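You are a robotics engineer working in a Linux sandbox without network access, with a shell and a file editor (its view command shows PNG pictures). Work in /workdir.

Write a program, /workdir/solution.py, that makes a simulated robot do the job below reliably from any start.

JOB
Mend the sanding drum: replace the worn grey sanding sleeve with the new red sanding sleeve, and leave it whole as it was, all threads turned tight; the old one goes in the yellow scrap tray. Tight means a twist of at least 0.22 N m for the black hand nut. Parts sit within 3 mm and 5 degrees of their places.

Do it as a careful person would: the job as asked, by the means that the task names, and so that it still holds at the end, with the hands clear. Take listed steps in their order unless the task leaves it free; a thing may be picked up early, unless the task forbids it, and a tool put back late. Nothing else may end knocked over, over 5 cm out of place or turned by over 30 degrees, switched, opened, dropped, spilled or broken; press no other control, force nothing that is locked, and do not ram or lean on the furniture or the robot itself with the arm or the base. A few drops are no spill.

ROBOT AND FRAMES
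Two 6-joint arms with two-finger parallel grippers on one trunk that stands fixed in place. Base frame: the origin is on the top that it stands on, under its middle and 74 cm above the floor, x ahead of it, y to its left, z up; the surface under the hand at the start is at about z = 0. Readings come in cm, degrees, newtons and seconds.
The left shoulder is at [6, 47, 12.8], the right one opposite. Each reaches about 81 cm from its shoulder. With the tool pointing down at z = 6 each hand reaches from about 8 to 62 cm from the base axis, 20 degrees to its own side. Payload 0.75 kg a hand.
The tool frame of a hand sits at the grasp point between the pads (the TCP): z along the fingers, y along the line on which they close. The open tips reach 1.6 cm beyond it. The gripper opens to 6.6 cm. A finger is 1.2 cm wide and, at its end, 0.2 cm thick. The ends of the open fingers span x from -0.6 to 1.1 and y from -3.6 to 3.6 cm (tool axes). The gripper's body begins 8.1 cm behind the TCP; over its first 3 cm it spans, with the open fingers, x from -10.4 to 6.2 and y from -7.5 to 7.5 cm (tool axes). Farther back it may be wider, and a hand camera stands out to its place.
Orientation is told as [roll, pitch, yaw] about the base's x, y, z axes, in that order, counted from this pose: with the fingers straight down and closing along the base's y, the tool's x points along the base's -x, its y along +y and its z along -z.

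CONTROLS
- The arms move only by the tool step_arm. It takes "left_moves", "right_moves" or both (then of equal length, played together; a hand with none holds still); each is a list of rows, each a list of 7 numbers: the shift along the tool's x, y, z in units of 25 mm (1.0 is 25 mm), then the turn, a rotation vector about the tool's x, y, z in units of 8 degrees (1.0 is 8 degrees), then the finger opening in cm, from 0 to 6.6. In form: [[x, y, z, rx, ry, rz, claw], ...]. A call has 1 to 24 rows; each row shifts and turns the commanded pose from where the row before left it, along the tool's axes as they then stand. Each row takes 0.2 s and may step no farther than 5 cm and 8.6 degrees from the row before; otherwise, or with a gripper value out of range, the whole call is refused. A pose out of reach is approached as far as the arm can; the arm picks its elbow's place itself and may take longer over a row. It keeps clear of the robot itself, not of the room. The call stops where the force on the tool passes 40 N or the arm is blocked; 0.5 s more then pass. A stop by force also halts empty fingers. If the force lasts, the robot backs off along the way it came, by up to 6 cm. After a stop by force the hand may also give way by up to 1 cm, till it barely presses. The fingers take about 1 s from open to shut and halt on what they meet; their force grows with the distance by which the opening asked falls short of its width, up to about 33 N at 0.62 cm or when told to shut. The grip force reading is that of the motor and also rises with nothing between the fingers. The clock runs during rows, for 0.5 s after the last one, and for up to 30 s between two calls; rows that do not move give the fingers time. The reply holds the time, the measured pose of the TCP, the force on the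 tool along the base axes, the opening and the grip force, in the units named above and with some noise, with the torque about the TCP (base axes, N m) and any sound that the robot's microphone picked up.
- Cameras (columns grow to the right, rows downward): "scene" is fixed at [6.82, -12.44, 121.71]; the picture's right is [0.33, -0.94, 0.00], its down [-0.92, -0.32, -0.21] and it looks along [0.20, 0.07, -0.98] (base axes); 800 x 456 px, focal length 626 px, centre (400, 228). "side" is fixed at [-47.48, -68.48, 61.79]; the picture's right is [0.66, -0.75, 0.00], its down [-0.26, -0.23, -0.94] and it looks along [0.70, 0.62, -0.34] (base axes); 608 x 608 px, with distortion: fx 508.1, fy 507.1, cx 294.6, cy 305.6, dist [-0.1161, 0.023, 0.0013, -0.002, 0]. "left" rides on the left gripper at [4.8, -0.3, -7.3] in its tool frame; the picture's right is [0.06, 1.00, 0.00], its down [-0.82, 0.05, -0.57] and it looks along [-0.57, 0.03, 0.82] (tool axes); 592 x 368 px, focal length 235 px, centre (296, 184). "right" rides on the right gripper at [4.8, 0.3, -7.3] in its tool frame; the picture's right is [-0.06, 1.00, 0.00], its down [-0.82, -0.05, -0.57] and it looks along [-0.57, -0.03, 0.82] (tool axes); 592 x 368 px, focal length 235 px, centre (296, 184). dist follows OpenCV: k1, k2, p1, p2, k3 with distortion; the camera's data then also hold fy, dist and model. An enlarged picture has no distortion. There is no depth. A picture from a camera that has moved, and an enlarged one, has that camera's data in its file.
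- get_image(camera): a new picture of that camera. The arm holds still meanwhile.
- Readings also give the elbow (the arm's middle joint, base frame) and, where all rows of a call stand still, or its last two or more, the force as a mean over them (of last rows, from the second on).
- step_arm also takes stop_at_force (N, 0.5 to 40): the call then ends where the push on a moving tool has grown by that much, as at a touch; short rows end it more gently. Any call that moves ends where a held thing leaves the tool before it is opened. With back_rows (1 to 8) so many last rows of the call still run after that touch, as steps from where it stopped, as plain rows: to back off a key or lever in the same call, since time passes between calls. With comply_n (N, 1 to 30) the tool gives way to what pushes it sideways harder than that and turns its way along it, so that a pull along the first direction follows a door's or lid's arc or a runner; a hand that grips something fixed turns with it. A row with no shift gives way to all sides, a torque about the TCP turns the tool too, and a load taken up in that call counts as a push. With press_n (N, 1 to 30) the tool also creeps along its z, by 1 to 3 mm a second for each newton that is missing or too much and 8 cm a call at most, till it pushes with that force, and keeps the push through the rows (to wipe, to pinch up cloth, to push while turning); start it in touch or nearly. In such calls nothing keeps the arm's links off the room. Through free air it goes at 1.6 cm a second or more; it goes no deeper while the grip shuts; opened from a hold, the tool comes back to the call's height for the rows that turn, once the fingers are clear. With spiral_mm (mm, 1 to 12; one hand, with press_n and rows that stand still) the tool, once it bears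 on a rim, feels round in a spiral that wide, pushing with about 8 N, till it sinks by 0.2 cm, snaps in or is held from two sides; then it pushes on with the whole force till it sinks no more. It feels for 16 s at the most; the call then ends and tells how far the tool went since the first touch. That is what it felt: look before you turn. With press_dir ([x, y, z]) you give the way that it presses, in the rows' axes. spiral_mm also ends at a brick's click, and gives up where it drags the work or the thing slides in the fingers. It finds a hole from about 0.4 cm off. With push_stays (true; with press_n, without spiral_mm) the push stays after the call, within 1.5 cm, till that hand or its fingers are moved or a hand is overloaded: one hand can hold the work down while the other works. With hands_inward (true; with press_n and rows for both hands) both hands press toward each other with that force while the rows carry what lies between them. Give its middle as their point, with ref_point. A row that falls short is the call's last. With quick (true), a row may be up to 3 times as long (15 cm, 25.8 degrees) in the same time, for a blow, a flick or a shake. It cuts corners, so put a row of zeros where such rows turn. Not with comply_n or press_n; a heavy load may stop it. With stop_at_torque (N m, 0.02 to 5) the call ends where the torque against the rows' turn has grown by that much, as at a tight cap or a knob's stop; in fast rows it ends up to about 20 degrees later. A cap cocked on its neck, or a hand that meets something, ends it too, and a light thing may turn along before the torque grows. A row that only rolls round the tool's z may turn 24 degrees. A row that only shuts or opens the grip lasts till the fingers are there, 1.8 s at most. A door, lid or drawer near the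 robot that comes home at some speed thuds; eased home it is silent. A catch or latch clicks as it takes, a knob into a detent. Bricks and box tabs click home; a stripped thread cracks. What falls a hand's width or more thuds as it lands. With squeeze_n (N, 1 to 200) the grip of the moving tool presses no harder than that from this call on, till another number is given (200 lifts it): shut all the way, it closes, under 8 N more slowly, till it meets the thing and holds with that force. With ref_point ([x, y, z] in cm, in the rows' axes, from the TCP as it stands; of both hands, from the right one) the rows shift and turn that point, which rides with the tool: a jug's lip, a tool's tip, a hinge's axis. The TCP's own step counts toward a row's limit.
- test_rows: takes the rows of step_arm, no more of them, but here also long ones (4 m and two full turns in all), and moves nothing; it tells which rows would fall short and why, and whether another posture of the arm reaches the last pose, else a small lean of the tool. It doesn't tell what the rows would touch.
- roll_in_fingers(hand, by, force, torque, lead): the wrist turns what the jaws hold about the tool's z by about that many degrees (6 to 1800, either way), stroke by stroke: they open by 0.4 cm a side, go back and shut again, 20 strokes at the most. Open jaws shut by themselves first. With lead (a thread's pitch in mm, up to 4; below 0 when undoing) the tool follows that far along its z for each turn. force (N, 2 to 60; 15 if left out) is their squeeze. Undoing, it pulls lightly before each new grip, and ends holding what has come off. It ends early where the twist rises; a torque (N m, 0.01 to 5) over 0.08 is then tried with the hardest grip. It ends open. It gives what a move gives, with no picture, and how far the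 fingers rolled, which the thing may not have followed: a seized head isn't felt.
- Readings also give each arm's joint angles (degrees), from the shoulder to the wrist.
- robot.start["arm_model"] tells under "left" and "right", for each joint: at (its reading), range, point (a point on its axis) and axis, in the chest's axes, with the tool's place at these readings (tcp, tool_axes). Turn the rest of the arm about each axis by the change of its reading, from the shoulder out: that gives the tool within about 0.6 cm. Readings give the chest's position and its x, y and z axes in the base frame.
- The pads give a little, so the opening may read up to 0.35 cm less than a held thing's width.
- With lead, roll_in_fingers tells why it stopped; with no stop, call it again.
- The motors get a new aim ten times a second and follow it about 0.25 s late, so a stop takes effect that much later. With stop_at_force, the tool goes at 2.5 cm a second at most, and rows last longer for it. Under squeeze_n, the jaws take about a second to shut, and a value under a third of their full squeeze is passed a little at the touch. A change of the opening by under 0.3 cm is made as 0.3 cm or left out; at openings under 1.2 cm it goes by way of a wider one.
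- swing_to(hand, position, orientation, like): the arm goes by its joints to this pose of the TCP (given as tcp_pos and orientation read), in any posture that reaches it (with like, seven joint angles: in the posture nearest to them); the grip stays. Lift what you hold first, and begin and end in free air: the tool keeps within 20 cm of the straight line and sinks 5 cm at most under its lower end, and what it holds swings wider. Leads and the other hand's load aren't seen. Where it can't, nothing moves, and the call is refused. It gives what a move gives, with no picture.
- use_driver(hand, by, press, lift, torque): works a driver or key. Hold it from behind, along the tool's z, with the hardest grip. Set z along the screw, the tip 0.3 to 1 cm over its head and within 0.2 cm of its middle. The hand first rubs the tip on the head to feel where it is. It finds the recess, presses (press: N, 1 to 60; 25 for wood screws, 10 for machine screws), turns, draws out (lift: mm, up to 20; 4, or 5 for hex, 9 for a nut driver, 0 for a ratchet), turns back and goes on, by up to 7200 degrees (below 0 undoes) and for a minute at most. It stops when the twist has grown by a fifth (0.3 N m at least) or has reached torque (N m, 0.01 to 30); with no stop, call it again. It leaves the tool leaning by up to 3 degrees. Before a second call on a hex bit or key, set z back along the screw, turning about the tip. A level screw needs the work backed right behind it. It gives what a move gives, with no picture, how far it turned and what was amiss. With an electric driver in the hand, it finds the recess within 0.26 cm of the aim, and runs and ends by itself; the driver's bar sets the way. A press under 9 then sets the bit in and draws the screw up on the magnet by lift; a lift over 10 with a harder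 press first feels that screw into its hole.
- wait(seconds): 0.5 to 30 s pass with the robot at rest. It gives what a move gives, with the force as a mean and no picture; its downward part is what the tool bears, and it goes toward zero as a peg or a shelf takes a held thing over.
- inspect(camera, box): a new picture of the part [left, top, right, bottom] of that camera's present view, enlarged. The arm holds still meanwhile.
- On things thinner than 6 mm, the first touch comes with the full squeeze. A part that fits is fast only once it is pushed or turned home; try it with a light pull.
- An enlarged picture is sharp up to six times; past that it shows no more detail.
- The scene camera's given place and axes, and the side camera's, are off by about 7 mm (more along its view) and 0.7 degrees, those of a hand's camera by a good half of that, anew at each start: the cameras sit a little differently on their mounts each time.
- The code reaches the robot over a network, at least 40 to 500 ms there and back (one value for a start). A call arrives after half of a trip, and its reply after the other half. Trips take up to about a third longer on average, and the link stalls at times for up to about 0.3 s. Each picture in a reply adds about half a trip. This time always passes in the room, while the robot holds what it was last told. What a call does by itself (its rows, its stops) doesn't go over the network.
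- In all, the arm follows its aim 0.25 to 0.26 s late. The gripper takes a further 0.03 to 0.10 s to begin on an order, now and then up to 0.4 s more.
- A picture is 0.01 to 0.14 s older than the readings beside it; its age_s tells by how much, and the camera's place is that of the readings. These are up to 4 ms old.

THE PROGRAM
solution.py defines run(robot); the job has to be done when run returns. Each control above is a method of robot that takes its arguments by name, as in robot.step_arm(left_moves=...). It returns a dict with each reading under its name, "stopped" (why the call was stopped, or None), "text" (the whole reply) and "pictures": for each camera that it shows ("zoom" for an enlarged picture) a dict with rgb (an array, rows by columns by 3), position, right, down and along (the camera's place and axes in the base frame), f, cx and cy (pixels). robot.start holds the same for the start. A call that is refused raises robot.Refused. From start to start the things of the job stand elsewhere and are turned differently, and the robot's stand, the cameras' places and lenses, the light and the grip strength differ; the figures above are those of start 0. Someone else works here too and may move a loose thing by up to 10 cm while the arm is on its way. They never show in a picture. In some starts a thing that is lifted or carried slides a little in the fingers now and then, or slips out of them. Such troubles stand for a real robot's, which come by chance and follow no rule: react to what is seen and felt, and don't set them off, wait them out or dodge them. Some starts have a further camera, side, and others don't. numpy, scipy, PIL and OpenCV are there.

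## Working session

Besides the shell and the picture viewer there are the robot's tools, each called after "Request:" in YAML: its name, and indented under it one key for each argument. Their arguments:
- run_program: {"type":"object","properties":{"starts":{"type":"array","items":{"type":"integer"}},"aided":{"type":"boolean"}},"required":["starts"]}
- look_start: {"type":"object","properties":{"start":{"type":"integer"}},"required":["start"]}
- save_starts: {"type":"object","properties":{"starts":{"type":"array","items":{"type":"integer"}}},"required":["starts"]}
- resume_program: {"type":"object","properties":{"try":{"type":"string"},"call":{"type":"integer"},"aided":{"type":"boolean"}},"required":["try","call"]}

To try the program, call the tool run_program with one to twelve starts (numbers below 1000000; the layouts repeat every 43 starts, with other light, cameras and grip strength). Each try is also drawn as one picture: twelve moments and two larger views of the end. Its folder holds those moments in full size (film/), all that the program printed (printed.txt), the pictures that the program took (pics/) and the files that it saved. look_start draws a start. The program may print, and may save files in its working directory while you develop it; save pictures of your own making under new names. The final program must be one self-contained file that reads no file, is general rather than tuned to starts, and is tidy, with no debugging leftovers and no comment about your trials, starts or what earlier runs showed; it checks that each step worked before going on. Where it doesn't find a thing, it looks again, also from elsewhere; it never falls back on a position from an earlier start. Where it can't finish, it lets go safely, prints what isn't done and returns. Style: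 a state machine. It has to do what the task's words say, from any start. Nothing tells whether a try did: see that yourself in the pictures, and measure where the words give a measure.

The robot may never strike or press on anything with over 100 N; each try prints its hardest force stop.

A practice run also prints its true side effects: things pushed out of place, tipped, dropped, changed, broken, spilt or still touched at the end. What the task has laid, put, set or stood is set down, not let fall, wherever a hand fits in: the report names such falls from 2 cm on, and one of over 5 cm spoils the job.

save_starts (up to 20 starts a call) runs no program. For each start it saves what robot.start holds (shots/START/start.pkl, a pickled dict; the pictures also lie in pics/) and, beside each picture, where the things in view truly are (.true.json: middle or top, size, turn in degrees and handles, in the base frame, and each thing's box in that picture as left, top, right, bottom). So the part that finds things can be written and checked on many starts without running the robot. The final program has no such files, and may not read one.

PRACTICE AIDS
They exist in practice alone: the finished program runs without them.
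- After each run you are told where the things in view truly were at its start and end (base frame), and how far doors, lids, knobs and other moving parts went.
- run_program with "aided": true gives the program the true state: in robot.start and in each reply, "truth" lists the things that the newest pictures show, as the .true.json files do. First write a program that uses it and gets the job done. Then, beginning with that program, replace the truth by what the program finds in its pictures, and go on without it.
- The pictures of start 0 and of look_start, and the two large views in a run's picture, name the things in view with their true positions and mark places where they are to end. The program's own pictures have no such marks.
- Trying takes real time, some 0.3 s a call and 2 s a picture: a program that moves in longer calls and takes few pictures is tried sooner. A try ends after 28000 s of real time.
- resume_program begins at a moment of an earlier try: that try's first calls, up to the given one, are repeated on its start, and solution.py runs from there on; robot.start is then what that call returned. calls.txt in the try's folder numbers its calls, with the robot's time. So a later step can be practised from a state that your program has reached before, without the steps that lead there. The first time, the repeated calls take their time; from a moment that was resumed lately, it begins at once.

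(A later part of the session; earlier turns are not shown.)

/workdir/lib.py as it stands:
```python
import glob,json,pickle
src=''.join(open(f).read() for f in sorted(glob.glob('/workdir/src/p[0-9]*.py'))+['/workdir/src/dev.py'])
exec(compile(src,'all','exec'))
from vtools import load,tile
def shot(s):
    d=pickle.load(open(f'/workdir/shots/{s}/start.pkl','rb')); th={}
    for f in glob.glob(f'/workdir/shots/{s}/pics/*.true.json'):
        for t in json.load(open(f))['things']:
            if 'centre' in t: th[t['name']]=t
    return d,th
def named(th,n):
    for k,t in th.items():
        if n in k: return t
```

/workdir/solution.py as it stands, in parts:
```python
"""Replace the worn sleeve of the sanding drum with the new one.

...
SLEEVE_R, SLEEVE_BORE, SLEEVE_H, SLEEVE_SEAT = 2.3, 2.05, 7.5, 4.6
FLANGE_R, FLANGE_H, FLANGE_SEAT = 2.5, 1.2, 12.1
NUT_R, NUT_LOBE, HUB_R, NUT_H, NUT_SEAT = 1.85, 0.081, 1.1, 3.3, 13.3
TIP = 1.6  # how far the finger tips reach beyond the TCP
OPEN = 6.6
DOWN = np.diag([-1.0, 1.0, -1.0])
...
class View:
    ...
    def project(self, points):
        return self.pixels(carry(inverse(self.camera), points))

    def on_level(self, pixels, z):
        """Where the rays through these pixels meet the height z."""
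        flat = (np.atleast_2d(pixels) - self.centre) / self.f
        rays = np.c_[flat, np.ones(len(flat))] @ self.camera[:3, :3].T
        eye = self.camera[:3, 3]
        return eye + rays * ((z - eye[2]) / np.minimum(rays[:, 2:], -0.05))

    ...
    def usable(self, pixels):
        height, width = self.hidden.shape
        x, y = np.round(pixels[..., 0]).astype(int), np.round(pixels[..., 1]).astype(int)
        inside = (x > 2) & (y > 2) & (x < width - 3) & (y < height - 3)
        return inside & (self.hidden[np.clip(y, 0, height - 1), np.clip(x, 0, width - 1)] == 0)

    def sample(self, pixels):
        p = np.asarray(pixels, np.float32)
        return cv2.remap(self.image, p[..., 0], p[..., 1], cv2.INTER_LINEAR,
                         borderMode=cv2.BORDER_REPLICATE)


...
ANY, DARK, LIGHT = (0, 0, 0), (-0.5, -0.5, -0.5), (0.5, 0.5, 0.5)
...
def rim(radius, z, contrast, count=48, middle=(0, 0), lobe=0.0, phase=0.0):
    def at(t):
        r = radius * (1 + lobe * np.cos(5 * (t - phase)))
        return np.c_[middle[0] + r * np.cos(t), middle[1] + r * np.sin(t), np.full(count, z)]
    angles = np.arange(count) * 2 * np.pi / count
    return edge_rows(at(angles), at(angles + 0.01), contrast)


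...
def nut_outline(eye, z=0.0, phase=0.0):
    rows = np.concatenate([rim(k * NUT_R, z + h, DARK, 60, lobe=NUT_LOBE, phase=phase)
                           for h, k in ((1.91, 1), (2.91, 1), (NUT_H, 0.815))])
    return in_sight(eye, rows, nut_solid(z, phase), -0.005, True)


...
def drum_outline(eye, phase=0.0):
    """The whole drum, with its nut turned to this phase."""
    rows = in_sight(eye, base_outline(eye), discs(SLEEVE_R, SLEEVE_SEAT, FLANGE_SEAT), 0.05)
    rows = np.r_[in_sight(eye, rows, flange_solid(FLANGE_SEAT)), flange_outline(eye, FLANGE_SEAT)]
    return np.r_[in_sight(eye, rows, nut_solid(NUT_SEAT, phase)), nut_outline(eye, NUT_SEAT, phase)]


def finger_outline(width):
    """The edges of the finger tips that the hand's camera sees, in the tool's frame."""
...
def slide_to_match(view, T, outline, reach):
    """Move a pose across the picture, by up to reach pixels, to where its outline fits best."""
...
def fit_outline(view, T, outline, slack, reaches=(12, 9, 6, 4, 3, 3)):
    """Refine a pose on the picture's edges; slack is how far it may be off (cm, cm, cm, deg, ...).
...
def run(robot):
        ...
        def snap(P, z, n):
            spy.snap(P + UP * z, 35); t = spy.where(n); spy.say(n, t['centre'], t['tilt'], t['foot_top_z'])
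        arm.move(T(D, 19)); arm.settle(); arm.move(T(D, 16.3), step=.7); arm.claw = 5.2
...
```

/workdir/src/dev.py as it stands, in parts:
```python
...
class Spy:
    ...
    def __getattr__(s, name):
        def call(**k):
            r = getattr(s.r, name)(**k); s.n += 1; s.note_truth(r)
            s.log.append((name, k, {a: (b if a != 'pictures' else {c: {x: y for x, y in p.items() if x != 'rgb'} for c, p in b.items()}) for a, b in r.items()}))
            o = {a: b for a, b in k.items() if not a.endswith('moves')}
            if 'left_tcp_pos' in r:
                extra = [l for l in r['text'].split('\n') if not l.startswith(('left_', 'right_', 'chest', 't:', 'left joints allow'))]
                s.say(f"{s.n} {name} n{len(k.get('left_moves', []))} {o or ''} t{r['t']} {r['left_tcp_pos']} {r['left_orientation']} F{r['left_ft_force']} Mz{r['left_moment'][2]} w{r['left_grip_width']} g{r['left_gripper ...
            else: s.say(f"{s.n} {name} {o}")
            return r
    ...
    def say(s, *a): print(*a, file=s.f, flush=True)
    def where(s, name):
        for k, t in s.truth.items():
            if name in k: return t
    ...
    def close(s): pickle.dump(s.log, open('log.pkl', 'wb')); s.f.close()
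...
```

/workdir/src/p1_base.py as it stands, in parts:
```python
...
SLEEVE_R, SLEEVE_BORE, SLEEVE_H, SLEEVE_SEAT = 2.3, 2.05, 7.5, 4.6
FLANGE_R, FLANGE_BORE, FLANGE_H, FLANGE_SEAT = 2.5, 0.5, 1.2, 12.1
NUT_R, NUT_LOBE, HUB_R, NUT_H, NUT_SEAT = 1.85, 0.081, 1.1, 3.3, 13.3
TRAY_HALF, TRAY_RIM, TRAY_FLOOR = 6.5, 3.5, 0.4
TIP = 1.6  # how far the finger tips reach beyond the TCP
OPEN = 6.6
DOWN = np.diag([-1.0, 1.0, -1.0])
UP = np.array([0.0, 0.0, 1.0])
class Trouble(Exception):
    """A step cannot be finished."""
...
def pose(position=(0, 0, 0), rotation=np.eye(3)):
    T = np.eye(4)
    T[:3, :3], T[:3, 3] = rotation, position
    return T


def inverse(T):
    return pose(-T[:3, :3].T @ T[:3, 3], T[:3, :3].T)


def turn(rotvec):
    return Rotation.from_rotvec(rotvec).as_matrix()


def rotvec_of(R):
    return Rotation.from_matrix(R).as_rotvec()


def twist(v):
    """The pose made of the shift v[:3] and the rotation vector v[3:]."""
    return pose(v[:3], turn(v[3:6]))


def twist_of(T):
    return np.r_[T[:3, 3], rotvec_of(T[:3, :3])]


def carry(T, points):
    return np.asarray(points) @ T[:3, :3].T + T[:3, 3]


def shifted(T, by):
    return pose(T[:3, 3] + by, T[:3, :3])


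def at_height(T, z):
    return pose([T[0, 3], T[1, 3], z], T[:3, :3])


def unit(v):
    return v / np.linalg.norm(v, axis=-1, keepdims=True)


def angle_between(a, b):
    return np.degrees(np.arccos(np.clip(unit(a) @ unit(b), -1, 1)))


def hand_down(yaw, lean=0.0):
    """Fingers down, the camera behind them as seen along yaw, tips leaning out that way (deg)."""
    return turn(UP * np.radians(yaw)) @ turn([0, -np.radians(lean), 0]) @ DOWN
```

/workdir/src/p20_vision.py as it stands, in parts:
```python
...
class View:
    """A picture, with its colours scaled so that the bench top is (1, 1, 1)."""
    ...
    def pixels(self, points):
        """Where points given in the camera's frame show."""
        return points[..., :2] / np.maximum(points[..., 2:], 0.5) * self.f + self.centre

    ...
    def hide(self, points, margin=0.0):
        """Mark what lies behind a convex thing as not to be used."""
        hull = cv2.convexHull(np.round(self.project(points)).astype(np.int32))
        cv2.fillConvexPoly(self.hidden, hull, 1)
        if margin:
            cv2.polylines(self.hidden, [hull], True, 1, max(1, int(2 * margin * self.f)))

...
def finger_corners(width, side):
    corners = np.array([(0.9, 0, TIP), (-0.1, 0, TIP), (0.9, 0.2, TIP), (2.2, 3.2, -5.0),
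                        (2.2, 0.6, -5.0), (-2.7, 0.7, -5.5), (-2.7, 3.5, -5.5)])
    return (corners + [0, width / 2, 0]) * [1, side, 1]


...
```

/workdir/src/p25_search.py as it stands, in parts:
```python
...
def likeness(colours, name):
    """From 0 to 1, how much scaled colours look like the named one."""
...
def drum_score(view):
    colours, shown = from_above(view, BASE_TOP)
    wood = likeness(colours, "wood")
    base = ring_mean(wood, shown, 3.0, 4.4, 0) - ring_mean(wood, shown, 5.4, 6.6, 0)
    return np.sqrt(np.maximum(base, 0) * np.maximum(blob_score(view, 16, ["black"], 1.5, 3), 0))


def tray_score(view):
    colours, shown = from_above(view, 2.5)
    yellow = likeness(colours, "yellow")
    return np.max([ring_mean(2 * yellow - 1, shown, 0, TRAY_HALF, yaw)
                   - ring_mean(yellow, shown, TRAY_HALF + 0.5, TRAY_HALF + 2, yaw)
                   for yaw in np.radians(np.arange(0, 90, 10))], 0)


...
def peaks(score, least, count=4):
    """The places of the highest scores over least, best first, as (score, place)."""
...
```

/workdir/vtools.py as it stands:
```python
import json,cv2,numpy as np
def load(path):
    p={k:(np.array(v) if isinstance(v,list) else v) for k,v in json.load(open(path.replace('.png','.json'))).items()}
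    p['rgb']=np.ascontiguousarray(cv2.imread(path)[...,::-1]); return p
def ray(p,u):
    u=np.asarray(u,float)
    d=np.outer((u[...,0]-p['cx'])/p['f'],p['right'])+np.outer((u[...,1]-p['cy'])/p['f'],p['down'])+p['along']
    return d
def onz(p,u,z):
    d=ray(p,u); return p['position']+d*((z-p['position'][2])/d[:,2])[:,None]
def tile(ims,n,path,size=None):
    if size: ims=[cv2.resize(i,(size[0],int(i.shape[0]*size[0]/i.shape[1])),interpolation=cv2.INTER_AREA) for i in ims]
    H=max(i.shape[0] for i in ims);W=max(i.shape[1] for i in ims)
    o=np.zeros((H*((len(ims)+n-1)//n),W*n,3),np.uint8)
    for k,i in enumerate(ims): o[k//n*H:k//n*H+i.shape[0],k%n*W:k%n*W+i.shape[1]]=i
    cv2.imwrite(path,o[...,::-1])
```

View /workdir/viz/a.png

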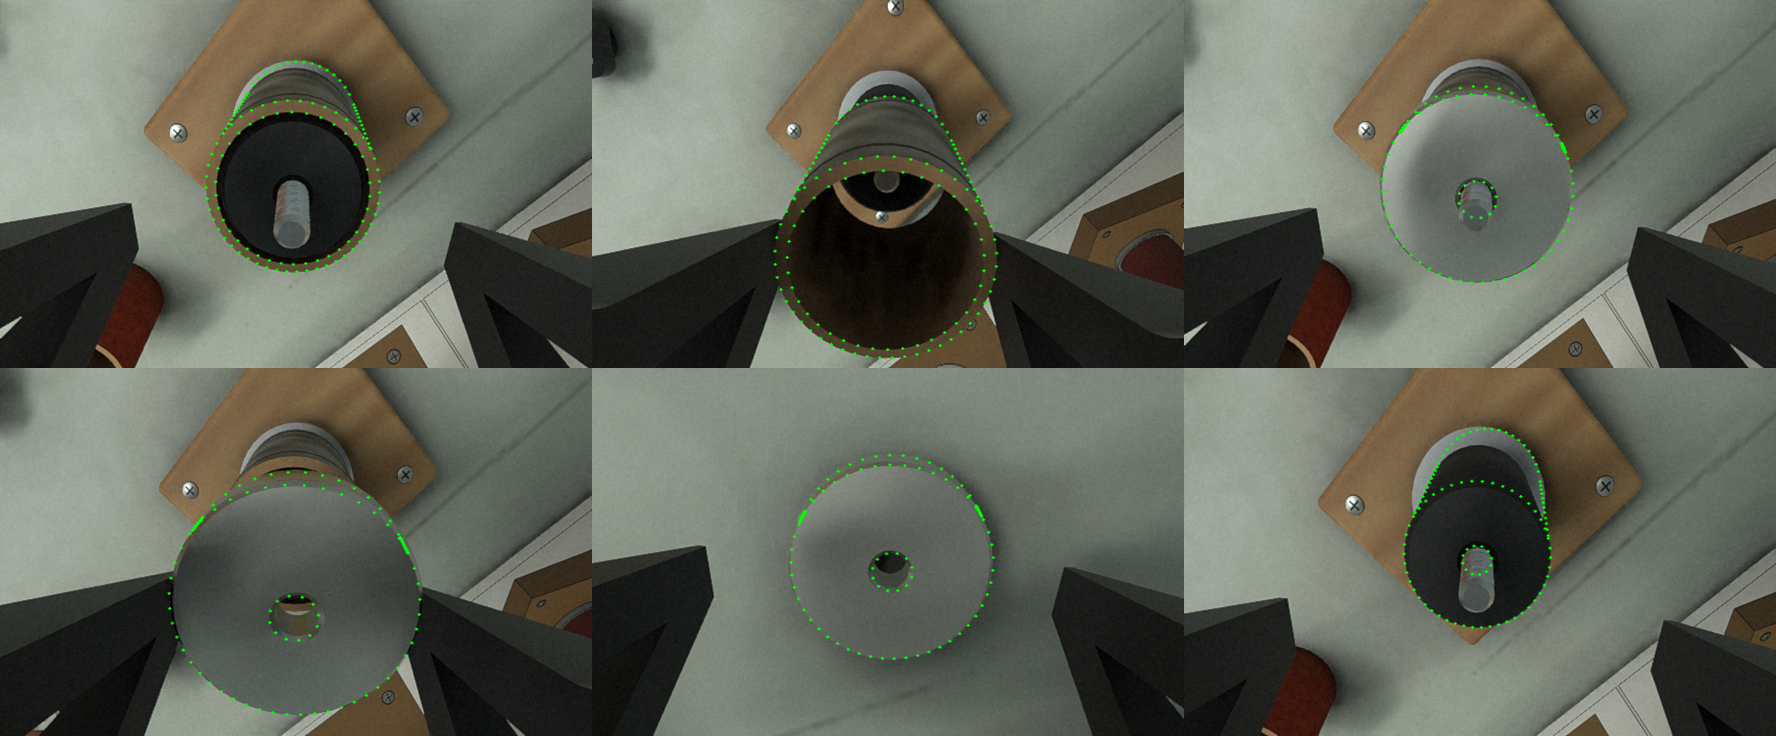

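```bash
cd /workdir && sed -i 's/= 2.5, 0.5, 1.2, 12.1/= 2.5, 0.52, 1.2, 12.1/' src/p1_base.py && mv src/p1_base.py src/p10_base.py && rm src/p3_arm.py && cat > src/p30_arm.py <<'E'
# ---------------------------------------------------------------- the arm

class Chain:
    """The left arm's kinematics, from the robot's own model."""

    def __init__(self, start):
        model = start["arm_model"]["left"]
        self.used = [i for i, axis in enumerate(model["axis"]) if np.linalg.norm(axis) > 0.5]
        chest = pose(start["chest position"], np.transpose(start["chest axes"]))
        self.home = np.radians(model["at"])[self.used]
        self.limits = np.radians(model["range"])[self.used]
        self.points = carry(chest, model["point"])[self.used]
        self.axes = unit(np.array(model["axis"])[self.used] @ chest[:3, :3].T)
        tool_axes = Rotation.from_matrix(np.transpose(model["tool_axes"])).as_matrix()
        self.tool = chest @ pose(model["tcp"], tool_axes)
        self.shoulder = self.points[1]

    def forward(self, q):
        """The tool's pose and the Jacobian at these joint angles."""
        T, axes, points = np.eye(4), [], []
        for axis, point, R in zip(self.axes, self.points, turn(self.axes * (q - self.home)[:, None])):
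            axes.append(T[:3, :3] @ axis)
            points.append(carry(T, point))
            T = T @ pose(point - R @ point, R)
        T = T @ self.tool
        return T, np.c_[np.cross(axes, T[:3, 3] - np.array(points)), axes].T

    def solve(self, T, q):
        """The joint angles near q that put the tool at T, or None."""
        for _ in range(40):
            now, J = self.forward(q)
            miss = np.r_[T[:3, 3] - now[:3, 3], rotvec_of(T[:3, :3] @ now[:3, :3].T)]
            step = np.linalg.lstsq(J, miss, rcond=None)[0]
            q = q + step / max(1, np.abs(step).max() / 0.3)
            if np.abs(miss).max() < 1e-4:
                return q
        return None


class Arm:
    """Moves the left hand to true poses, allowing for joint offsets, sag and friction.

    goal is the pose wanted, and lead is what the joints must be told beyond it to get there.
    """

    def __init__(self, robot):
        self.robot = robot
        self.chain = Chain(robot.start)
        self.offsets, self.shift = np.zeros(6), np.zeros(3)
        self.claw = OPEN
        self.drag = {1: [], -1: []}
        self.take(robot.start)
        self.anchor()
        self.first = {name: View(robot.start["pictures"][name]) for name in ("left", "scene")}
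        self.told_mount = self.mount = inverse(self.chain.forward(self.q)[0]) @ self.first["left"].camera

    def take(self, reply):
        """Note the readings of a reply."""
        self.reply = reply
        axes = Rotation.from_euler("xyz", reply["left_orientation"], degrees=True).as_matrix() @ DOWN
        rough = np.radians(reply["left_joint angles"])[self.chain.used]
        fine = self.chain.solve(pose(reply["left_tcp_pos"], axes), rough)
        self.q = rough if fine is None else fine
        self.width = reply["left_grip_width"]
        self.force = np.array(reply.get("left_mean force", reply["left_ft_force"]))

    def anchor(self):
        """Go on from where the hand is, after a call that moved the command by itself."""
        self.command = self.q
        self.lead = np.zeros(6)
        self.goal = self.tool()

    def tool(self, q=None):
        """The tool's true pose."""
        return shifted(self.chain.forward((self.q if q is None else q) + self.offsets)[0], self.shift)

    def height(self):
        return self.tool()[2, 3]

    def bearing(self, place):
        """The direction from the shoulder to a place, in degrees."""
        return np.degrees(np.arctan2(*(np.asarray(place)[:2] - self.chain.shoulder[:2])[::-1]))

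    def joints_for(self, T, near):
        q = self.chain.solve(shifted(T, -self.shift), near + self.offsets)
        if q is None:
            raise Trouble("a place is out of the arm's reach")
        return q - self.offsets

    def posture(self, T):
        """The joint angles for a pose, if they leave room at every joint."""
        waist = self.bearing(T[:3, 3])
        roll = (np.degrees(np.arctan2(-T[0, 1], T[1, 1])) - waist + 180) % 360 - 180
        q = self.chain.solve(shifted(T, -self.shift), np.radians([-waist, 15, 70, 0, 95, -roll]))
        room = np.radians([5, 5, 24, 30, 5, 15])
        low, high = self.chain.limits.T
        if q is None or np.any((q - self.offsets < low + room) | (q - self.offsets > high - room)):
            return None
        return q - self.offsets

    def overhead(self, T, z):
        """The pose T raised to the height z, leaning as far as the arm's reach needs."""
        across = turn(UP * np.radians(self.bearing(T[:3, 3])))[:, 1]
        for lean in np.radians([0, 8, -8, 16, -16, 24, 32, 40, 50]):
            raised = pose([T[0, 3], T[1, 3], z], turn(-across * lean) @ T[:3, :3])
            if self.posture(raised) is not None:
                return raised
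        raise Trouble("a place is out of the arm's reach")

    def send(self, commands, **options):
        """Run the command through these joint angles. Returns why it stopped, or None."""
        for first in range(0, len(commands), 24):
            rows, before = [], self.chain.forward(self.command)[0]
            for q in commands[first:first + 24]:
                after = self.chain.forward(q)[0]
                step = twist_of(inverse(before) @ after)
                rows.append([float(v) for v in (*step[:3] / 2.5, *np.degrees(step[3:]) / 8, self.claw)])
                before, self.command = after, q
            self.take(self.robot.step_arm(left_moves=rows, **options))
            stop = self.reply["stopped"] or ("out of reach" in self.reply["text"] and "out of reach")
            if stop:
                self.anchor()
                return stop
        return None

    def run(self, commands, **options):
        stop = self.send(commands, **options)
        if stop:
            raise Trouble(f"the arm stopped: {stop}")

    def move(self, goal, step=2.0, rest=2):
        """Go to a pose in a straight line."""
        q, start = self.command - self.lead, self.goal
        way, spin = goal[:3, 3] - start[:3, 3], rotvec_of(start[:3, :3].T @ goal[:3, :3])
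        count = int(max(np.linalg.norm(way) / step, np.degrees(np.linalg.norm(spin)) / 7)) + 1
        commands = []
        for k in np.arange(1, count + 1) / count:
            q = self.joints_for(pose(start[:3, 3] + k * way, start[:3, :3] @ turn(k * spin)), q)
            commands.append(q + self.lead)
        self.goal = goal
        self.run(commands + commands[-1:] * rest)
        if abs(way[2]) > 3:
            self.drag[int(np.sign(way[2]))].append(-np.sign(way[2]) * self.force[2])

    def swing(self, goal):
        """Go to a pose by the joints."""
        start, end = self.command - self.lead, self.posture(goal)
        if end is None:
            raise Trouble("a place is out of the arm's reach")
        count = int(np.degrees(np.abs(end - start) @ [1.6, 1.6, 1.4, 1, 1, 1]) / 7.5) + 1
        self.goal = goal
        self.run([start + (end - start) * min(1, k / count) + self.lead for k in range(1, count + 3)])

    def travel(self, goal, level):
        """Go to a pose, with the TCP no lower than level on the way across."""
        if self.height() < level - 1:
            self.move(self.overhead(self.goal, level + 1))
        self.swing(self.overhead(goal, max(level + 1, goal[2, 3])))
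        if self.goal[2, 3] > goal[2, 3]:
            self.settle(0.4, 2.0)
            self.move(goal)

    def settle(self, within=0.05, height_within=0.15, tries=8):
        """Feed the error back until the hand stands at its goal."""
        aim = self.joints_for(self.goal, self.q)
        for attempt in range(tries):
            miss = self.tool()[:3, 3] - self.goal[:3, 3]
            tilt = angle_between(self.tool()[:3, 2], self.goal[:3, 2])
            ease = 1 + attempt / 6
            if np.hypot(*miss[:2]) < within * ease and abs(miss[2]) < height_within * ease \
                    and tilt < max(0.5, 4 * within) * ease:
                break
            gain = 0.9 if attempt == 0 else np.array([0.7, 0.9, 0.6, 0.7, 0.6, 0.7])
            self.lead = np.clip(self.lead + gain * (aim - self.q), -0.07, 0.07)
            self.run([aim + self.lead] * 2)

    def creep(self, z, push=6.0, step=0.25, point=(0, 0, 0)):
        """Go up or down to the height z in small steps, keeping a point of the tool on its line.

        Returns False where the force passes the joints' own friction by push before that.
        """
        way = 1 if z > self.height() else -1
        limit = push + np.median(self.drag[way] or [6.0])
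        for _ in range(int((abs(z - self.height()) + 4) / step)):
            left = way * (z - self.height())
            if left < 0.06:
                break
            miss = (carry(self.goal, point) - carry(self.tool(), point)) * [1, 1, 0]
            spin = rotvec_of(self.goal[:3, :3] @ self.tool()[:3, :3].T)
            miss -= np.cross(spin, self.goal[:3, :3] @ point) * [1, 1, 0]
            mend = np.r_[0.5 * miss + UP * way * np.clip(left, 0.12, step), 0.5 * spin]
            self.run([self.command + np.linalg.solve(self.chain.forward(self.q + self.offsets)[1], mend)] * 3)
            self.goal = at_height(self.goal, self.height())
            self.lead = self.command - self.joints_for(self.goal, self.q)
            trace("creep", f"{self.height():.2f}/{self.force[2]:.0f}/{10 * np.linalg.norm(miss):.1f}")  # DEV
            if -way * self.force[2] > limit:
                break
        return way * (z - self.height()) < 0.06

    def roll(self, angle, rise=0.0, rate=20.0, **options):
        """Turn the last joint to this angle. Returns why it stopped, or None."""
        start = self.command - self.lead
        end = self.joints_for(shifted(self.goal, UP * rise), start)
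        end[5] = np.radians(angle)
        count = int(np.degrees(abs(end[5] - start[5])) / rate) + 1
        self.goal = self.tool(end)
        return self.send([start + (end - start) * min(1, k / count) + self.lead
                          for k in range(1, count + 3)], **options)

    def grip(self, claw, squeeze=200):
        self.claw = claw
        self.run([self.command] * 3, squeeze_n=squeeze)
        return self.width

    def look(self, at=None, span=12.0, camera="left"):
        """A picture with its camera's true pose: all of it, or span cm round a point."""
        whole = self.first[camera]
        if at is None:
            picture = self.robot.get_image(camera=camera)["pictures"][camera]
        else:
            size = np.array(whole.rgb.shape[1::-1])
            inside = carry(inverse(self.tool() @ self.mount if camera == "left" else whole.camera), at)
            box = size / np.clip(size[1] * np.linalg.norm(inside) / (whole.f * span), 1, 5)
            corner = np.clip(whole.pixels(inside) - box / 2, 0, size - box)
            picture = self.robot.inspect(
                camera=camera, box=[int(v) for v in (*corner, *(corner + box))])["pictures"]["zoom"]
        view = View(picture)
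        if camera == "left":
            q = self.chain.solve(view.camera @ inverse(self.told_mount), self.q)
            view.q = self.q = self.q if q is None else q
            view.tool = self.tool()
            view.camera = view.tool @ self.mount
            for side in (-1, 1):
                view.hide(carry(view.tool, finger_corners(self.width, side)), 0.008)
        return view

    def calibrate(self, sightings, fixed, fingers_mount):
        """Fit joint offsets and camera mount to sightings (joints, pose in the camera) of a
        fixed upright thing near the place fixed. Returns the thing's pose."""
        def parts(x):
            return x[:6], x[6:9], fingers_mount @ twist(x[9:15]), pose(
                np.r_[fixed[:2], 0], turn(UP * x[15]))

        def misses(x):
            self.offsets, self.shift, self.mount, thing = parts(x)
            out = []
            for q, seen in sightings:
                miss = twist_of(inverse(thing @ middle) @ self.tool(q) @ self.mount @ seen @ middle)
                out += [miss[:3] / 0.04, np.degrees(miss[3:]) / 0.15]
            tips = carry(self.mount @ inverse(fingers_mount), [0, 0, 1]) - [0, 0, 1]
            return np.concatenate(out + [np.degrees(x[:6]) / [1, 0.7, 1, 3, 3, 3], x[6:9] / [2, 2, 0.6],
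                                         tips / 0.03, np.degrees(x[12:]) / [0.4, 0.4, 0.4, 3]])

        middle = pose([0, 0, FLANGE_SEAT])
        x = least_squares(misses, np.zeros(16), loss="soft_l1", x_scale="jac").x
        self.fit_error = np.sqrt(np.mean(misses(x)[:6 * len(sightings)] ** 2))
        self.goal = self.tool(self.command - self.lead)
        return parts(x)[3]


E
cat >> src/dev.py <<'E'

SPY = None
def trace(*a):
    if SPY: SPY.say('#', *a)
E
python3 -c "
from lib import *
class R: pass
d,th=shot(1); r=R(); r.start=d; a=Arm(r)
print(np.degrees(a.chain.limits))
for sp in (0,60,-120,150):
  for P in ([35,14,16],[25,20,3],[46,4,5.6],[20,30,25]):
    q=a.posture(pose(P,hand_down(a.bearing(P)+sp))); print(sp,P,None if q is None else np.degrees(q).round(0))
for z in (2,6,12,22,27):
  for lean in (0,12,24,36):
    ok=[r for r in range(10,80) if a.posture(pose([6+r*.7071,47-r*.7071,z],hand_down(-45,lean))) is not None]; print((z,lean,ok[0],ok[-1]),end=' ')
  print()
"

```

```text
[[-175.  175.]
 [-104.   70.]
 [   2.  178.]
 [-175.  175.]
 [-105.  126.]
 [-175.  175.]]
0 [35, 14, 16] [49. 16. 81.  0. 83. -0.]
0 [25, 20, 3] [ 55.   7. 122.   0.  51.  -0.]
0 [46, 4, 5.6] None
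0 [20, 30, 25] [ 51. -26. 111.   0.  95.  -0.]
60 [35, 14, 16] [49. 16. 81.  0. 83. 60.]
60 [25, 20, 3] [ 55.   7. 122.   0.  51.  60.]
60 [46, 4, 5.6] None
60 [20, 30, 25] [ 51. -26. 111.   0.  95.  60.]
-120 [35, 14, 16] None
-120 [25, 20, 3] None
-120 [46, 4, 5.6] None
-120 [20, 30, 25] None
150 [35, 14, 16] None
150 [25, 20, 3] None
150 [46, 4, 5.6] None
150 [20, 30, 25] None
(2, 0, 18, 59) (2, 12, 22, 63) (2, 24, 26, 67) (2, 36, 31, 71) 
(6, 0, 15, 58) (6, 12, 19, 62) (6, 24, 24, 67) (6, 36, 29, 71) 
(12, 0, 10, 56) (12, 12, 10, 61) (12, 24, 17, 65) (12, 36, 24, 69) 
(22, 0, 10, 52) (22, 12, 10, 56) (22, 24, 10, 61) (22, 36, 10, 66) 
(27, 0, 10, 49) (27, 12, 10, 53) (27, 24, 10, 58) (27, 36, 10, 63) 
```

```bash
cd /workdir && sed -i 's/0, 95, -roll\]/0, 95, roll]/' src/p30_arm.py && cat > src/p28_parts.py <<'E'
# ---------------------------------------------------------------- the loose parts

class Part:
    """A part of the drum: what it looks like, how it is gripped, and where it is known to be."""

    def __init__(self, name, radius, height, seat, pinches, squeeze, score, colours, shape):
        self.name, self.radius, self.height, self.seat = name, radius, height, seat
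        self.pinches, self.squeeze = pinches, squeeze
        self.score, self.colours, self.shape = score, colours, shape
        self.place = None  # its pose while it is not held
        self.held = None   # its pose in the tool's frame while it is

    def middle(self, T):
        return carry(T, UP * self.height / 2)

    def outlines(self):
        return [self.shape]

    def colour_share(self, view, T):
        """How much of what should show of the part has its colour."""
        eye = carry(inverse(T), view.camera[:3, 3])
        if self.height > 2 * self.radius:
            angles = np.arctan2(eye[1], eye[0]) + np.linspace(-0.6, 0.6, 7)
            rings = [(self.radius, z) for z in np.linspace(0.2, 0.8, 5) * self.height]
        else:
            angles = np.arange(12) * np.pi / 6
            rings = [(k * self.radius, self.height) for k in (0.4, 0.6)]
        pixels = view.project(carry(T, [[r * np.cos(t), r * np.sin(t), z] for r, z in rings for t in angles]))
        colours = view.sample(pixels[None], 1.5)[0][view.usable(pixels)]
        return np.mean(np.max([likeness(colours, name) for name in self.colours], 0)) if len(colours) else 0.0

    def fit(self, view, guesses, slack):
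        """The best fit from these first guesses, as (quality, pose)."""
        fits = [fit_outline(view, T, outline, slack, (16, 12, 9, 6, 4, 3, 3))
                for T in guesses for outline in self.outlines()]
        T, share = max(fits, key=lambda fit: fit[1])
        return share * min(1.0, 2 * self.colour_share(view, T)), T

    def standing(self, view, T, reach=1.5):
        """Fit the part where it stands upright within about reach of the pose T."""
        guesses = [T]
        for outline in self.outlines()[::3]:
            pixels = reach * view.f / np.linalg.norm(self.middle(T) - view.camera[:3, 3])
            top = carry(slide_to_match(view, T, outline, min(pixels, 150)), UP * self.height)
            top = view.on_level(view.project(top), T[2, 3] + self.height)[0]
            guesses.append(pose(top - UP * self.height, T[:3, :3]))
        return self.fit(view, guesses, [0.5, 0.5, 0.2, 0.7, 0.7, 10])


class Nut(Part):
    def outlines(self):
        return [lambda eye, phase=phase: nut_outline(eye, 0.0, phase) for phase in NUT_PHASES]


def make_parts():
    sleeve = SLEEVE_R, SLEEVE_H, SLEEVE_SEAT, (4.0, 5.0, 5.8), 16
    return (Nut("nut", 2.0, NUT_H, NUT_SEAT, (1.4,), 25, nut_score, ["black"], None),
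            Part("flange", FLANGE_R, FLANGE_H, FLANGE_SEAT, (0.25,), 20, flange_score,
                 ["bench", "grey"], loose_flange_outline),
            Part("worn sleeve", *sleeve, grey_score, ["grey"], sleeve_outline),
            Part("new sleeve", *sleeve, red_score, ["red"], sleeve_outline))


E
python3 - <<'E'
p='/workdir/src/p10_base.py'; s=open(p).read()
s=s.replace("TRAY_HALF,","NUT_PHASES = np.radians([0, 12, 24, 36, 48, 60])\nSPINDLE_TOP, PITCH = 14.9, 0.125\nTRAY_HALF,")
s=s.replace("OPEN = 6.6","PINCH = np.array([0.35, 0.0, TIP])  # the middle between the finger tips, in the tool's frame\nOPEN = 6.6")
open(p,'w').write(s)
E
cat > e8.py <<'E'
HAND = np.array([(x, s * y, z) for s in (-1, 1) for x, y, z in [(0.4, 3.6, 1.6), (1.5, 5.2, -2), (-1.5, 5.2, -2), (2.2, 6.8, -5.3), (-2.7, 6.8, -5.3),
    (3, 7.5, -8.1), (-3, 7.5, -8.1), (3, 4, -8.1), (-3, 4, -8.1), (-3, 1, -8.1), (6.2, 2, -7), (4, 2, -6.3), (6.5, 2, -10), (-10.4, 1.5, -10.5), (-7, 1.5, -10.5)]])
class Job:
    def __init__(self, robot):
        self.arm = Arm(robot); self.nut, self.flange, self.old, self.new = make_parts()
    def cmp(self, tag, part, T):
        t = SPY.where({'nut': 'nut', 'flange': 'flange', 'worn sleeve': 'grey', 'new sleeve': 'red'}[part.name])
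        SPY.say(tag, part.name, 'est', part.middle(T), 'tilt', angle_between(T[:3, 2], UP).round(1), 'true', t['centre'], t['tilt'])
    def calib(self):
        arm = self.arm; scene = arm.first['scene']
        D = peaks(drum_score(scene), .5)[0][1]; self.tray = peaks(tray_score(scene), .3)[0][1]
        yaw = arm.bearing(D); R = hand_down(yaw); out = -R[:, 0]; side = R[:, 1]
        arm.swing(pose(D + [0, 0, 29] - 4 * out, R))
        v = arm.look(carry(arm.tool(), [0, 0, 0.5]), 7); v.hidden[:] = 0
        ol = lambda eye: finger_outline(arm.width)
        T = slide_to_match(v, v.tool, ol, 70); T = pose(T[:3, 3], v.tool[:3, :3])
        T, sh = fit_outline(v, T, ol, [1, 1, 1, .3, .3, .3], (25, 20, 14, 9, 6, 4, 3, 3))
        arm.mount = fm = inverse(T) @ v.camera; SPY.say('fingers', sh, twist_of(fm @ inverse(arm.told_mount)))
        S = []; drum = pose(D); ph = np.pi; ol = lambda eye: drum_outline(eye, ph)
        for o, s, z, dy, ln in [(-4, 0, 27, 0, 0), (-1, 0, 23, -70, 0), (-1, 0, 23, 70, 0), (-10, 0, 21, 0, 0), (-3, -10, 22, 50, 0), (-4, 9, 22, -50, 0), (0, 0, 22, 0, 24), (0, 0, 21, 0, 0)]:
            arm.swing(pose(D + [0, 0, z] + o * out + s * side, hand_down(yaw + dy, ln)))
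            v = arm.look(D + [0, 0, 10], 22 if not S else 15)
            T = slide_to_match(v, drum, ol, 130 if not S else 60); T = slide_to_match(v, T, ol, 30)
            T, sh = fit_outline(v, T, ol, [1, 1, 1, 4, 4, 4], (16, 12, 9, 6, 4, 3, 3))
            if sh > .5: S.append((v.q, inverse(v.camera) @ T))
            drum = arm.calibrate(S, D, fm); SPY.say('cal', round(sh, 2), round(arm.fit_error, 2), np.degrees(arm.offsets), arm.shift, twist_of(arm.mount @ inverse(fm)))
        self.drum, self.D, self.yaw = drum, D, yaw
    def upright(self, place, z=0.):
        return pose([place[0], place[1], z], turn(UP * np.radians(self.arm.bearing(place))))
    def clearance(self, T, part):
        ob = [(*self.D[:2], 2.6, 15), (*self.D[:2], 6.5, 3), (0, 0, 4.5, 90), (*self.tray[:2], 8.5, 3.5)]
        ob += [(*p.place[:2, 3], p.radius, p.height) for p in (self.nut, self.flange, self.new) if p is not part and p.place is not None and p.place[2, 3] < 2]
        ob = np.array(ob); P = carry(T, HAND)[:, None]
        return np.min(np.maximum(np.linalg.norm(P[..., :2] - ob[:, :2], axis=-1) - ob[:, 2], P[..., 2] - ob[:, 3]))
    def plan(self, part):
        arm = self.arm; P = part.place[:3, 3]; opts = []
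        on_drum = np.linalg.norm((P - self.D)[:2]) < 1
        for lean in (0, 12, 24, 36):
            for spin in (0, 30, -30, 60, -60, 90, -90, 120, -120, 150, -150):
                for k, pinch in enumerate(part.pinches):
                    R = hand_down(arm.bearing(P) + spin, lean)
                    T = pose(P + UP * (pinch + .5 * np.sin(np.radians(lean))) - R @ (PINCH if part is not self.nut else UP * TIP), R)
                    c = 3 if on_drum else self.clearance(T, part)
                    opts.append((max(0, 2 - c) * 3 + lean / 20 + abs(spin) / 150 + .4 * k, c, lean, spin, pinch, T))
        for cost, c, lean, spin, pinch, T in sorted(opts, key=lambda o: o[0]):
            if arm.posture(T) is not None and arm.posture(shifted(T, UP * (part.height + 1.5 - pinch))) is not None:
                SPY.say('plan', part.name, round(c, 1), lean, spin, pinch); return T, part.height + 1.5 - pinch
    def level(self, part=None):
        return 19 + (TIP if part is None else max(TIP, part.held[2, 3]))
    def held(self, part):
        arm = self.arm; T = arm.tool() @ part.held
        v = arm.look(carry(T, UP * part.height * .6), 9 if part.height > 5 else 8); T = v.tool @ part.held
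        slides = (0, -.4, -.8, .4) if part.height < 5 else (0, -.7, -1.4, -2.1, -2.8, .7)
        q, F = part.fit(v, [shifted(T, UP * d) for d in slides], [.3, .05, .5, .7, 5 if part is not self.nut else 1.5, 10])
        d = twist_of(inverse(T) @ F); SPY.say('held', part.name, round(q, 2), d[:3], np.degrees(d[3:])); self.cmp('   ', part, F)
        F = F @ pose(rotation=turn(-UP * d[5]))
        if q > .4: part.held = inverse(v.tool) @ F
        return v
    def take(self, part, look=True):
        arm = self.arm
        T, up = self.plan(part); arm.travel(shifted(T, UP * up), self.level()); arm.settle(.15, .3)
        if look:
            v = arm.look(part.middle(part.place), 11); q, F = part.standing(v, part.place); self.cmp(f'stand {q:.2f}', part, F)
            if q < .4: raise Trouble('lost')
            T = shifted(T, F[:3, 3] - part.place[:3, 3]); part.place = shifted(part.place, F[:3, 3] - part.place[:3, 3])
        arm.move(shifted(T, UP * up)); arm.move(shifted(T, UP * .8), 1.0); arm.settle(.1, .3); arm.creep(T[2, 3], point=PINCH)
        w = arm.grip(0, part.squeeze); SPY.say('gripped', w)
        self.note_held(part)
    def note_held(self, part):
        T = self.arm.tool(); yaw = np.arctan2(-T[0, 1], T[1, 1])
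        part.held = inverse(T) @ pose(part.place[:3, 3], turn(UP * yaw)); part.held[1, 3] = 0; part.place = None
    def aim(self, part, P, z):
        return self.upright(P, z) @ inverse(part.held)
    def put(self, part, P, z):
        arm = self.arm
        arm.travel(self.aim(part, P, z + 4), self.level(part)); self.held(part)
        T = self.aim(part, P, z); arm.move(shifted(T, UP * 1.2), 1.); arm.settle(.15, .3)
        ok = arm.creep(T[2, 3] - .3, 5); part.place = self.upright((arm.tool() @ part.held)[:3, 3], z); SPY.say('put', ok, arm.tool()[2, 3] - T[2, 3])
        part.held = None; arm.grip(OPEN); arm.move(shifted(arm.goal, UP * 6), 1.)
    def unscrew(self):
        arm = self.arm; R = hand_down(self.yaw); z = NUT_SEAT + 3
        arm.move(pose(self.D + UP * 19, R)); arm.settle(); arm.move(pose(self.D + UP * z, R), .7)
        for i in range(7):
            arm.grip(5.2); arm.roll(-160); arm.goal = pose(self.D + UP * (z + .11 * i), arm.goal[:3, :3]); arm.settle(.08, .25)
            arm.grip(0, 25); arm.roll(160, .11)
        self.nut.place = self.upright(self.D, arm.height() - 3); self.note_held(self.nut)
        SPY.say('pull', arm.creep(arm.height() + 1.5, 8)); arm.move(at_height(arm.goal, 21), .7); arm.roll(0)
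        self.nut.held = pose(self.nut.held[:3, 3], DOWN); self.held(self.nut)
    def fit(self, part, entry, off=(0, 0)):
        arm = self.arm
        arm.travel(self.aim(part, self.D, SPINDLE_TOP + 2), self.level(part)); v = self.held(part)
        arm.move(self.aim(part, self.D, SPINDLE_TOP + 1.2)); arm.settle(.1, .3)
        arm.move(self.aim(part, self.D, entry + 1.2), .7); arm.settle(.08, .3); v = self.held(part)
        v.hide(carry(v.tool @ part.held, np.r_[rim(part.radius + .1, 0, ANY)[:, 0], rim(part.radius + .1, part.height, ANY)[:, 0]]), .005)
        F, sh = fit_outline(v, self.drum, base_outline, [.3, .3, .3, .3, .3, 1]); SPY.say('drum', round(sh, 2), carry(F, UP * entry) - self.D)
        arm.move(at_height(self.aim(part, self.D, 0), arm.goal[2, 3])); arm.settle(.05, .3)
        z = self.aim(part, self.D, part.seat)[2, 3]
        ok = arm.creep(z - .1, 6, point=part.held[:3, 3]); SPY.say('fit', part.name, ok, arm.height() - z)
        if arm.height() - z > .5 and part is not self.nut:
            st = arm.send([arm.command] * 3, press_n=8, spiral_mm=4); arm.anchor(); SPY.say('spiral', st, arm.height() - z, arm.reply['text'][:300])
            ok = arm.creep(z - .1, 6, point=part.held[:3, 3]); SPY.say('fit', part.name, ok, arm.height() - z)
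        self.held(part)
        if part is not self.nut:
            part.held = None; part.place = self.upright(self.D, part.seat); arm.grip(OPEN); arm.move(shifted(arm.goal, UP * 7), 1.); arm.look(self.D + UP * 11, 12); self.cmp('seated', part, part.place)
    def tighten(self):
        arm = self.arm; z = arm.height()
        st = arm.roll(-160, -.06); SPY.say('first', st, arm.height()); z = arm.height()
        for i in range(10):
            arm.grip(5.2); arm.roll(160); arm.goal = pose(self.D + UP * z, arm.goal[:3, :3]); arm.settle(.08, .25)
            arm.grip(0, 25); st = arm.roll(-160, -.11, stop_at_torque=.25); z -= .11
            arm.look(self.D + UP * 15, 10); t = SPY.where('nut')
            SPY.say('stroke', i, st, np.degrees(arm.q[5]).round(1), arm.reply['left_moment'], t['centre'], t['yaw'], t['foot_top_z'])
            if st: break
        for k in range(8):
            arm.roll(np.degrees(arm.q[5]) - 4); arm.look(self.D + UP * 15, 10); t = SPY.where('nut')
            SPY.say('more', np.degrees(arm.q[5]).round(1), arm.reply['left_moment'], t['yaw'])
        arm.grip(OPEN); arm.move(at_height(arm.goal, 25))
def run(robot):
    global SPY
    SPY = Spy(robot)
    try:
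        j = Job(SPY); arm = j.arm; j.calib(); D = j.D
        off = D - np.array(SPY.where('nut')['centre']) * [1, 1, 0]; SPY.say('offset', off); SPY.off = off
        j.new.place = j.upright(np.array(SPY.where('red')['centre']) + off)
        cands = [np.array([x, y, 0.]) for x in range(12, 38) for y in range(0, 40) if 28 < np.hypot(x - 6, y - 47) < 48 and x < D[0] - 1]
        def spot(others):
            return max(cands, key=lambda P: min(min(np.linalg.norm((P - Q)[:2]) - r for Q, r in others), 9) - .05 * np.linalg.norm(P - D))
        others = [(D, 6), (j.tray, 8.5), (j.new.place[:3, 3], 2.3), (np.zeros(3), 8)]
        N = spot(others); F = spot(others + [(N, 2)])
        j.unscrew(); j.put(j.nut, N, 0)
        j.flange.place = j.upright(D, FLANGE_SEAT); j.take(j.flange, False); arm.creep(arm.height() + 3, 8, .5); j.held(j.flange); j.put(j.flange, F, 0)
        j.old.place = j.upright(D, SLEEVE_SEAT); j.take(j.old, False); arm.creep(arm.height() + 8.5, 8, .8); j.held(j.old); j.put(j.old, np.array(SPY.where('tray')['centre']) + off, TRAY_FLOOR)
        j.take(j.new); arm.move(shifted(arm.goal, UP * 4), 1.); j.held(j.new); j.fit(j.new, 12.1)
        j.take(j.flange); arm.move(shifted(arm.goal, UP * 4), 1.); j.held(j.flange); j.fit(j.flange, SPINDLE_TOP)
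        j.take(j.nut); arm.move(shifted(arm.goal, UP * 4), 1.); j.held(j.nut); j.fit(j.nut, SPINDLE_TOP); j.tighten()
    except Exception: traceback.print_exc(limit=-3)
    finally: SPY.close()
E
cat src/p[0-9]*.py src/dev.py e8.py > solution.py
cat > tr.py <<'E'
import sys,re
# compact trace: merges each note with the preceding call's force/width; creep notes on one line
L=open(sys.argv[1]).read().split('\n'); last=''; cr=[]
skip=sys.argv[2].split(',') if len(sys.argv)>2 else []
def flush():
    global cr
    if cr and 'creep' not in skip: print('   creep',' '.join(cr if len(cr)<16 else cr[:9]+['..']+cr[-5:]))
    cr=[]
for l in L:
    m=re.match(r'(\d+) (\w+) ',l)
    if m:
        if ' F[' in l:
            last=m.group(1)
            if l.rstrip().endswith("']") or l.rstrip().endswith('"]'): flush(); print('  !',last,l[l.index(' F['):][:260])
    elif l.startswith('# creep'): cr.append(l[8:])
    elif l and not any(l.lstrip('# ').startswith(k) for k in skip): flush(); print(last,l[:200])
flush()
E
```

```text
(no output)
```

Request:
run_program:
  starts: [1,4,6,34]
  aided: true

```text
start 1: the program ran to its end; ended at 428 s after 254 calls; force stops 0; side effects: none; picture: runs/011_start1/film.png
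truly, at the start (base frame, cm): new red sanding sleeve middle [35.7, 0.3, 3.8], turned 174.0 degrees; aluminium drum flange middle [35.8, 14.7, 12.7], turned -90.0 degrees; black hand nut middle [35.8, 14.7, 15.0], turned -90.0 degrees; worn grey sanding sleeve middle [35.8, 14.7, 8.4], turned -90.0 degrees; yellow scrap tray top [21.9, 24.4, 0.4], turned -83.0 degrees; yellow scrap tray middle [21.9, 24.4, 1.8], turned -83.0 degrees; leaflet middle [59.2, -44.8, 13.3], turned -90.0 degrees; leaflet middle [57.2, 18.1, 13.3], turned -90.0 degrees; cork backing block middle [26.8, -21.8, 1.5], turned -90.0 degrees; turned cherry bowl middle [39.8, -16.3, 2.8], turned -90.0 degrees
truly, at the end (base frame, cm): rubber drum core middle [35.8, 14.7, 8.4], turned -92.0 degrees; new red sanding sleeve middle [35.9, 14.8, 8.4], turned -176.0 degrees; aluminium drum flange middle [40.3, 36.1, 0.6], turned -64.0 degrees; black hand nut middle [23.4, 6.4, 1.7], turned 166.0 degrees; worn grey sanding sleeve middle [22.1, 24.8, 4.2], turned -102.0 degrees; yellow scrap tray top [22.0, 24.3, 0.4], turned -83.0 degrees; yellow scrap tray middle [22.0, 24.3, 1.8], turned -83.0 degrees; leaflet middle [57.2, 18.1, 13.3], turned -90.0 degrees; leaflet middle [59.2, -44.8, 13.3], turned -90.0 degrees; cork backing block middle [26.8, -21.8, 1.5], turned -90.0 degrees; turned cherry bowl middle [39.8, -16.3, 2.8], turned -90.0 degrees
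Traceback (most recent call last):
  File "solution.py", line 952, in run
    j.take(j.flange); arm.move(shifted(arm.goal, UP * 4), 1.); j.held(j.flange); j.fit(j.flange, SPINDLE_TOP)
    ~~~~~~^^^^^^^^^^
  File "solution.py", line 882, in take
    if q < .4: raise Trouble('lost')
               ^^^^^^^^^^^^^^^^^^^^^
<run_path>.Trouble: lost

start 4: the program ran to its end; ended at 740 s after 402 calls; force stops 0; side effects: none; picture: runs/011_start4/film.png
truly, at the start (base frame, cm): new red sanding sleeve middle [20.7, 17.6, 3.8], turned -23.0 degrees; aluminium drum flange middle [30.8, 14.7, 12.7], turned -90.0 degrees; black hand nut middle [30.8, 14.7, 15.0], turned -90.0 degrees; worn grey sanding sleeve middle [30.8, 14.7, 8.4], turned -90.0 degrees; yellow scrap tray top [23.1, 32.4, 0.4], turned -90.0 degrees; yellow scrap tray middle [23.1, 32.4, 1.8], turned -90.0 degrees; leaflet middle [51.7, 30.4, 13.3], turned -92.0 degrees; leaflet middle [54.2, -44.8, 13.3], turned -90.0 degrees; cork backing block middle [21.8, -21.8, 1.5], turned -90.0 degrees; turned cherry bowl middle [34.8, -16.3, 2.8], turned -90.0 degrees
truly, at the end (base frame, cm): new red sanding sleeve middle [30.8, 14.7, 8.4], turned -100.0 degrees; aluminium drum flange middle [30.8, 14.7, 12.7], turned -91.0 degrees; black hand nut middle [30.8, 14.7, 14.9], turned 152.0 degrees; worn grey sanding sleeve middle [23.3, 32.5, 4.2], turned -80.0 degrees; leaflet middle [51.7, 30.4, 13.3], turned -92.0 degrees; yellow scrap tray middle [23.1, 32.4, 1.8], turned -90.0 degrees; leaflet middle [54.2, -44.8, 13.3], turned -90.0 degrees; turned cherry bowl middle [34.8, -16.3, 2.8], turned -90.0 degrees; cork backing block middle [21.8, -21.8, 1.5], turned -90.0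 degrees

start 6: the program ran to its end; ended at 323 s after 170 calls; force stops 0; side effects: none; picture: runs/011_start6/film.png
truly, at the start (base frame, cm): new red sanding sleeve middle [38.1, -1.7, 3.8], turned 43.0 degrees; aluminium drum flange middle [30.8, 14.7, 12.7], turned -90.0 degrees; black hand nut middle [30.8, 14.7, 15.0], turned -90.0 degrees; worn grey sanding sleeve middle [30.8, 14.7, 8.4], turned -90.0 degrees; yellow scrap tray top [18.7, 30.8, 0.4], turned -67.0 degrees; leaflet middle [54.2, -44.8, 13.3], turned -90.0 degrees; yellow scrap tray middle [18.7, 30.8, 1.8], turned -67.0 degrees; leaflet middle [51.3, 33.9, 13.3], turned -82.0 degrees; cork backing block middle [21.8, -21.8, 1.5], turned -90.0 degrees; turned cherry bowl middle [34.8, -16.3, 2.8], turned -90.0 degrees
truly, at the end (base frame, cm): new red sanding sleeve middle [31.9, 3.0, 3.8], turned 44.0 degrees; aluminium drum flange middle [23.2, 3.6, 0.6], turned -105.0 degrees; black hand nut middle [16.3, 10.8, 1.7], turned 166.0 degrees; worn grey sanding sleeve middle [18.7, 30.9, 4.2], turned -90.0 degrees; turned cherry bowl middle [34.8, -16.3, 2.8], turned -90.0 degrees; cork backing block middle [21.8, -21.8, 1.5], turned -90.0 degrees; leaflet middle [54.2, -44.8, 13.3], turned -90.0 degrees; leaflet middle [51.3, 33.9, 13.3], turned -82.0 degrees; yellow scrap tray middle [18.7, 30.8, 1.8], turned -67.0 degrees
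Traceback (most recent call last):
  File "solution.py", line 951, in run
    j.take(j.new); arm.move(shifted(arm.goal, UP * 4), 1.); j.held(j.new); j.fit(j.new, 12.1)
    ~~~~~~^^^^^^^
  File "solution.py", line 882, in take
    if q < .4: raise Trouble('lost')
               ^^^^^^^^^^^^^^^^^^^^^
<run_path>.Trouble: lost

start 34: the program ran to its end; ended at 457 s after 294 calls; force stops 0; side effects: none; picture: runs/011_start34/film.png
truly, at the start (base frame, cm): new red sanding sleeve middle [38.6, 11.2, 3.8], turned -87.0 degrees; aluminium drum flange middle [30.8, 14.7, 12.7], turned -90.0 degrees; black hand nut middle [30.8, 14.7, 15.0], turned -90.0 degrees; worn grey sanding sleeve middle [30.8, 14.7, 8.4], turned -90.0 degrees; yellow scrap tray top [18.2, 31.6, 0.4], turned -55.0 degrees; leaflet middle [54.2, -44.8, 13.3], turned -90.0 degrees; yellow scrap tray middle [18.2, 31.6, 1.8], turned -55.0 degrees; leaflet middle [53.8, 22.1, 13.3], turned -88.0 degrees; cork backing block middle [21.8, -21.8, 1.5], turned -90.0 degrees; turned cherry bowl middle [34.8, -16.3, 2.8], turned -90.0 degrees
truly, at the end (base frame, cm): new red sanding sleeve middle [30.9, 14.7, 8.4], turned 57.0 degrees; aluminium drum flange middle [30.9, 14.7, 12.7], turned -89.0 degrees; black hand nut middle [22.8, 3.1, 1.7], turned 162.0 degrees; worn grey sanding sleeve middle [18.4, 31.6, 4.2], turned -96.0 degrees; yellow scrap tray middle [18.2, 31.5, 1.8], turned -55.0 degrees; turned cherry bowl middle [34.8, -16.3, 2.8], turned -90.0 degrees; cork backing block middle [21.8, -21.8, 1.5], turned -90.0 degrees; leaflet middle [54.2, -44.8, 13.3], turned -90.0 degrees; leaflet middle [53.8, 22.1, 13.3], turned -88.0 degrees
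Traceback (most recent call last):
  File "solution.py", line 953, in run
    j.take(j.nut); arm.move(shifted(arm.goal, UP * 4), 1.); j.held(j.nut); j.fit(j.nut, SPINDLE_TOP); j.tighten()
    ~~~~~~^^^^^^^
  File "solution.py", line 882, in take
    if q < .4: raise Trouble('lost')
               ^^^^^^^^^^^^^^^^^^^^^
<run_path>.Trouble: lost
```

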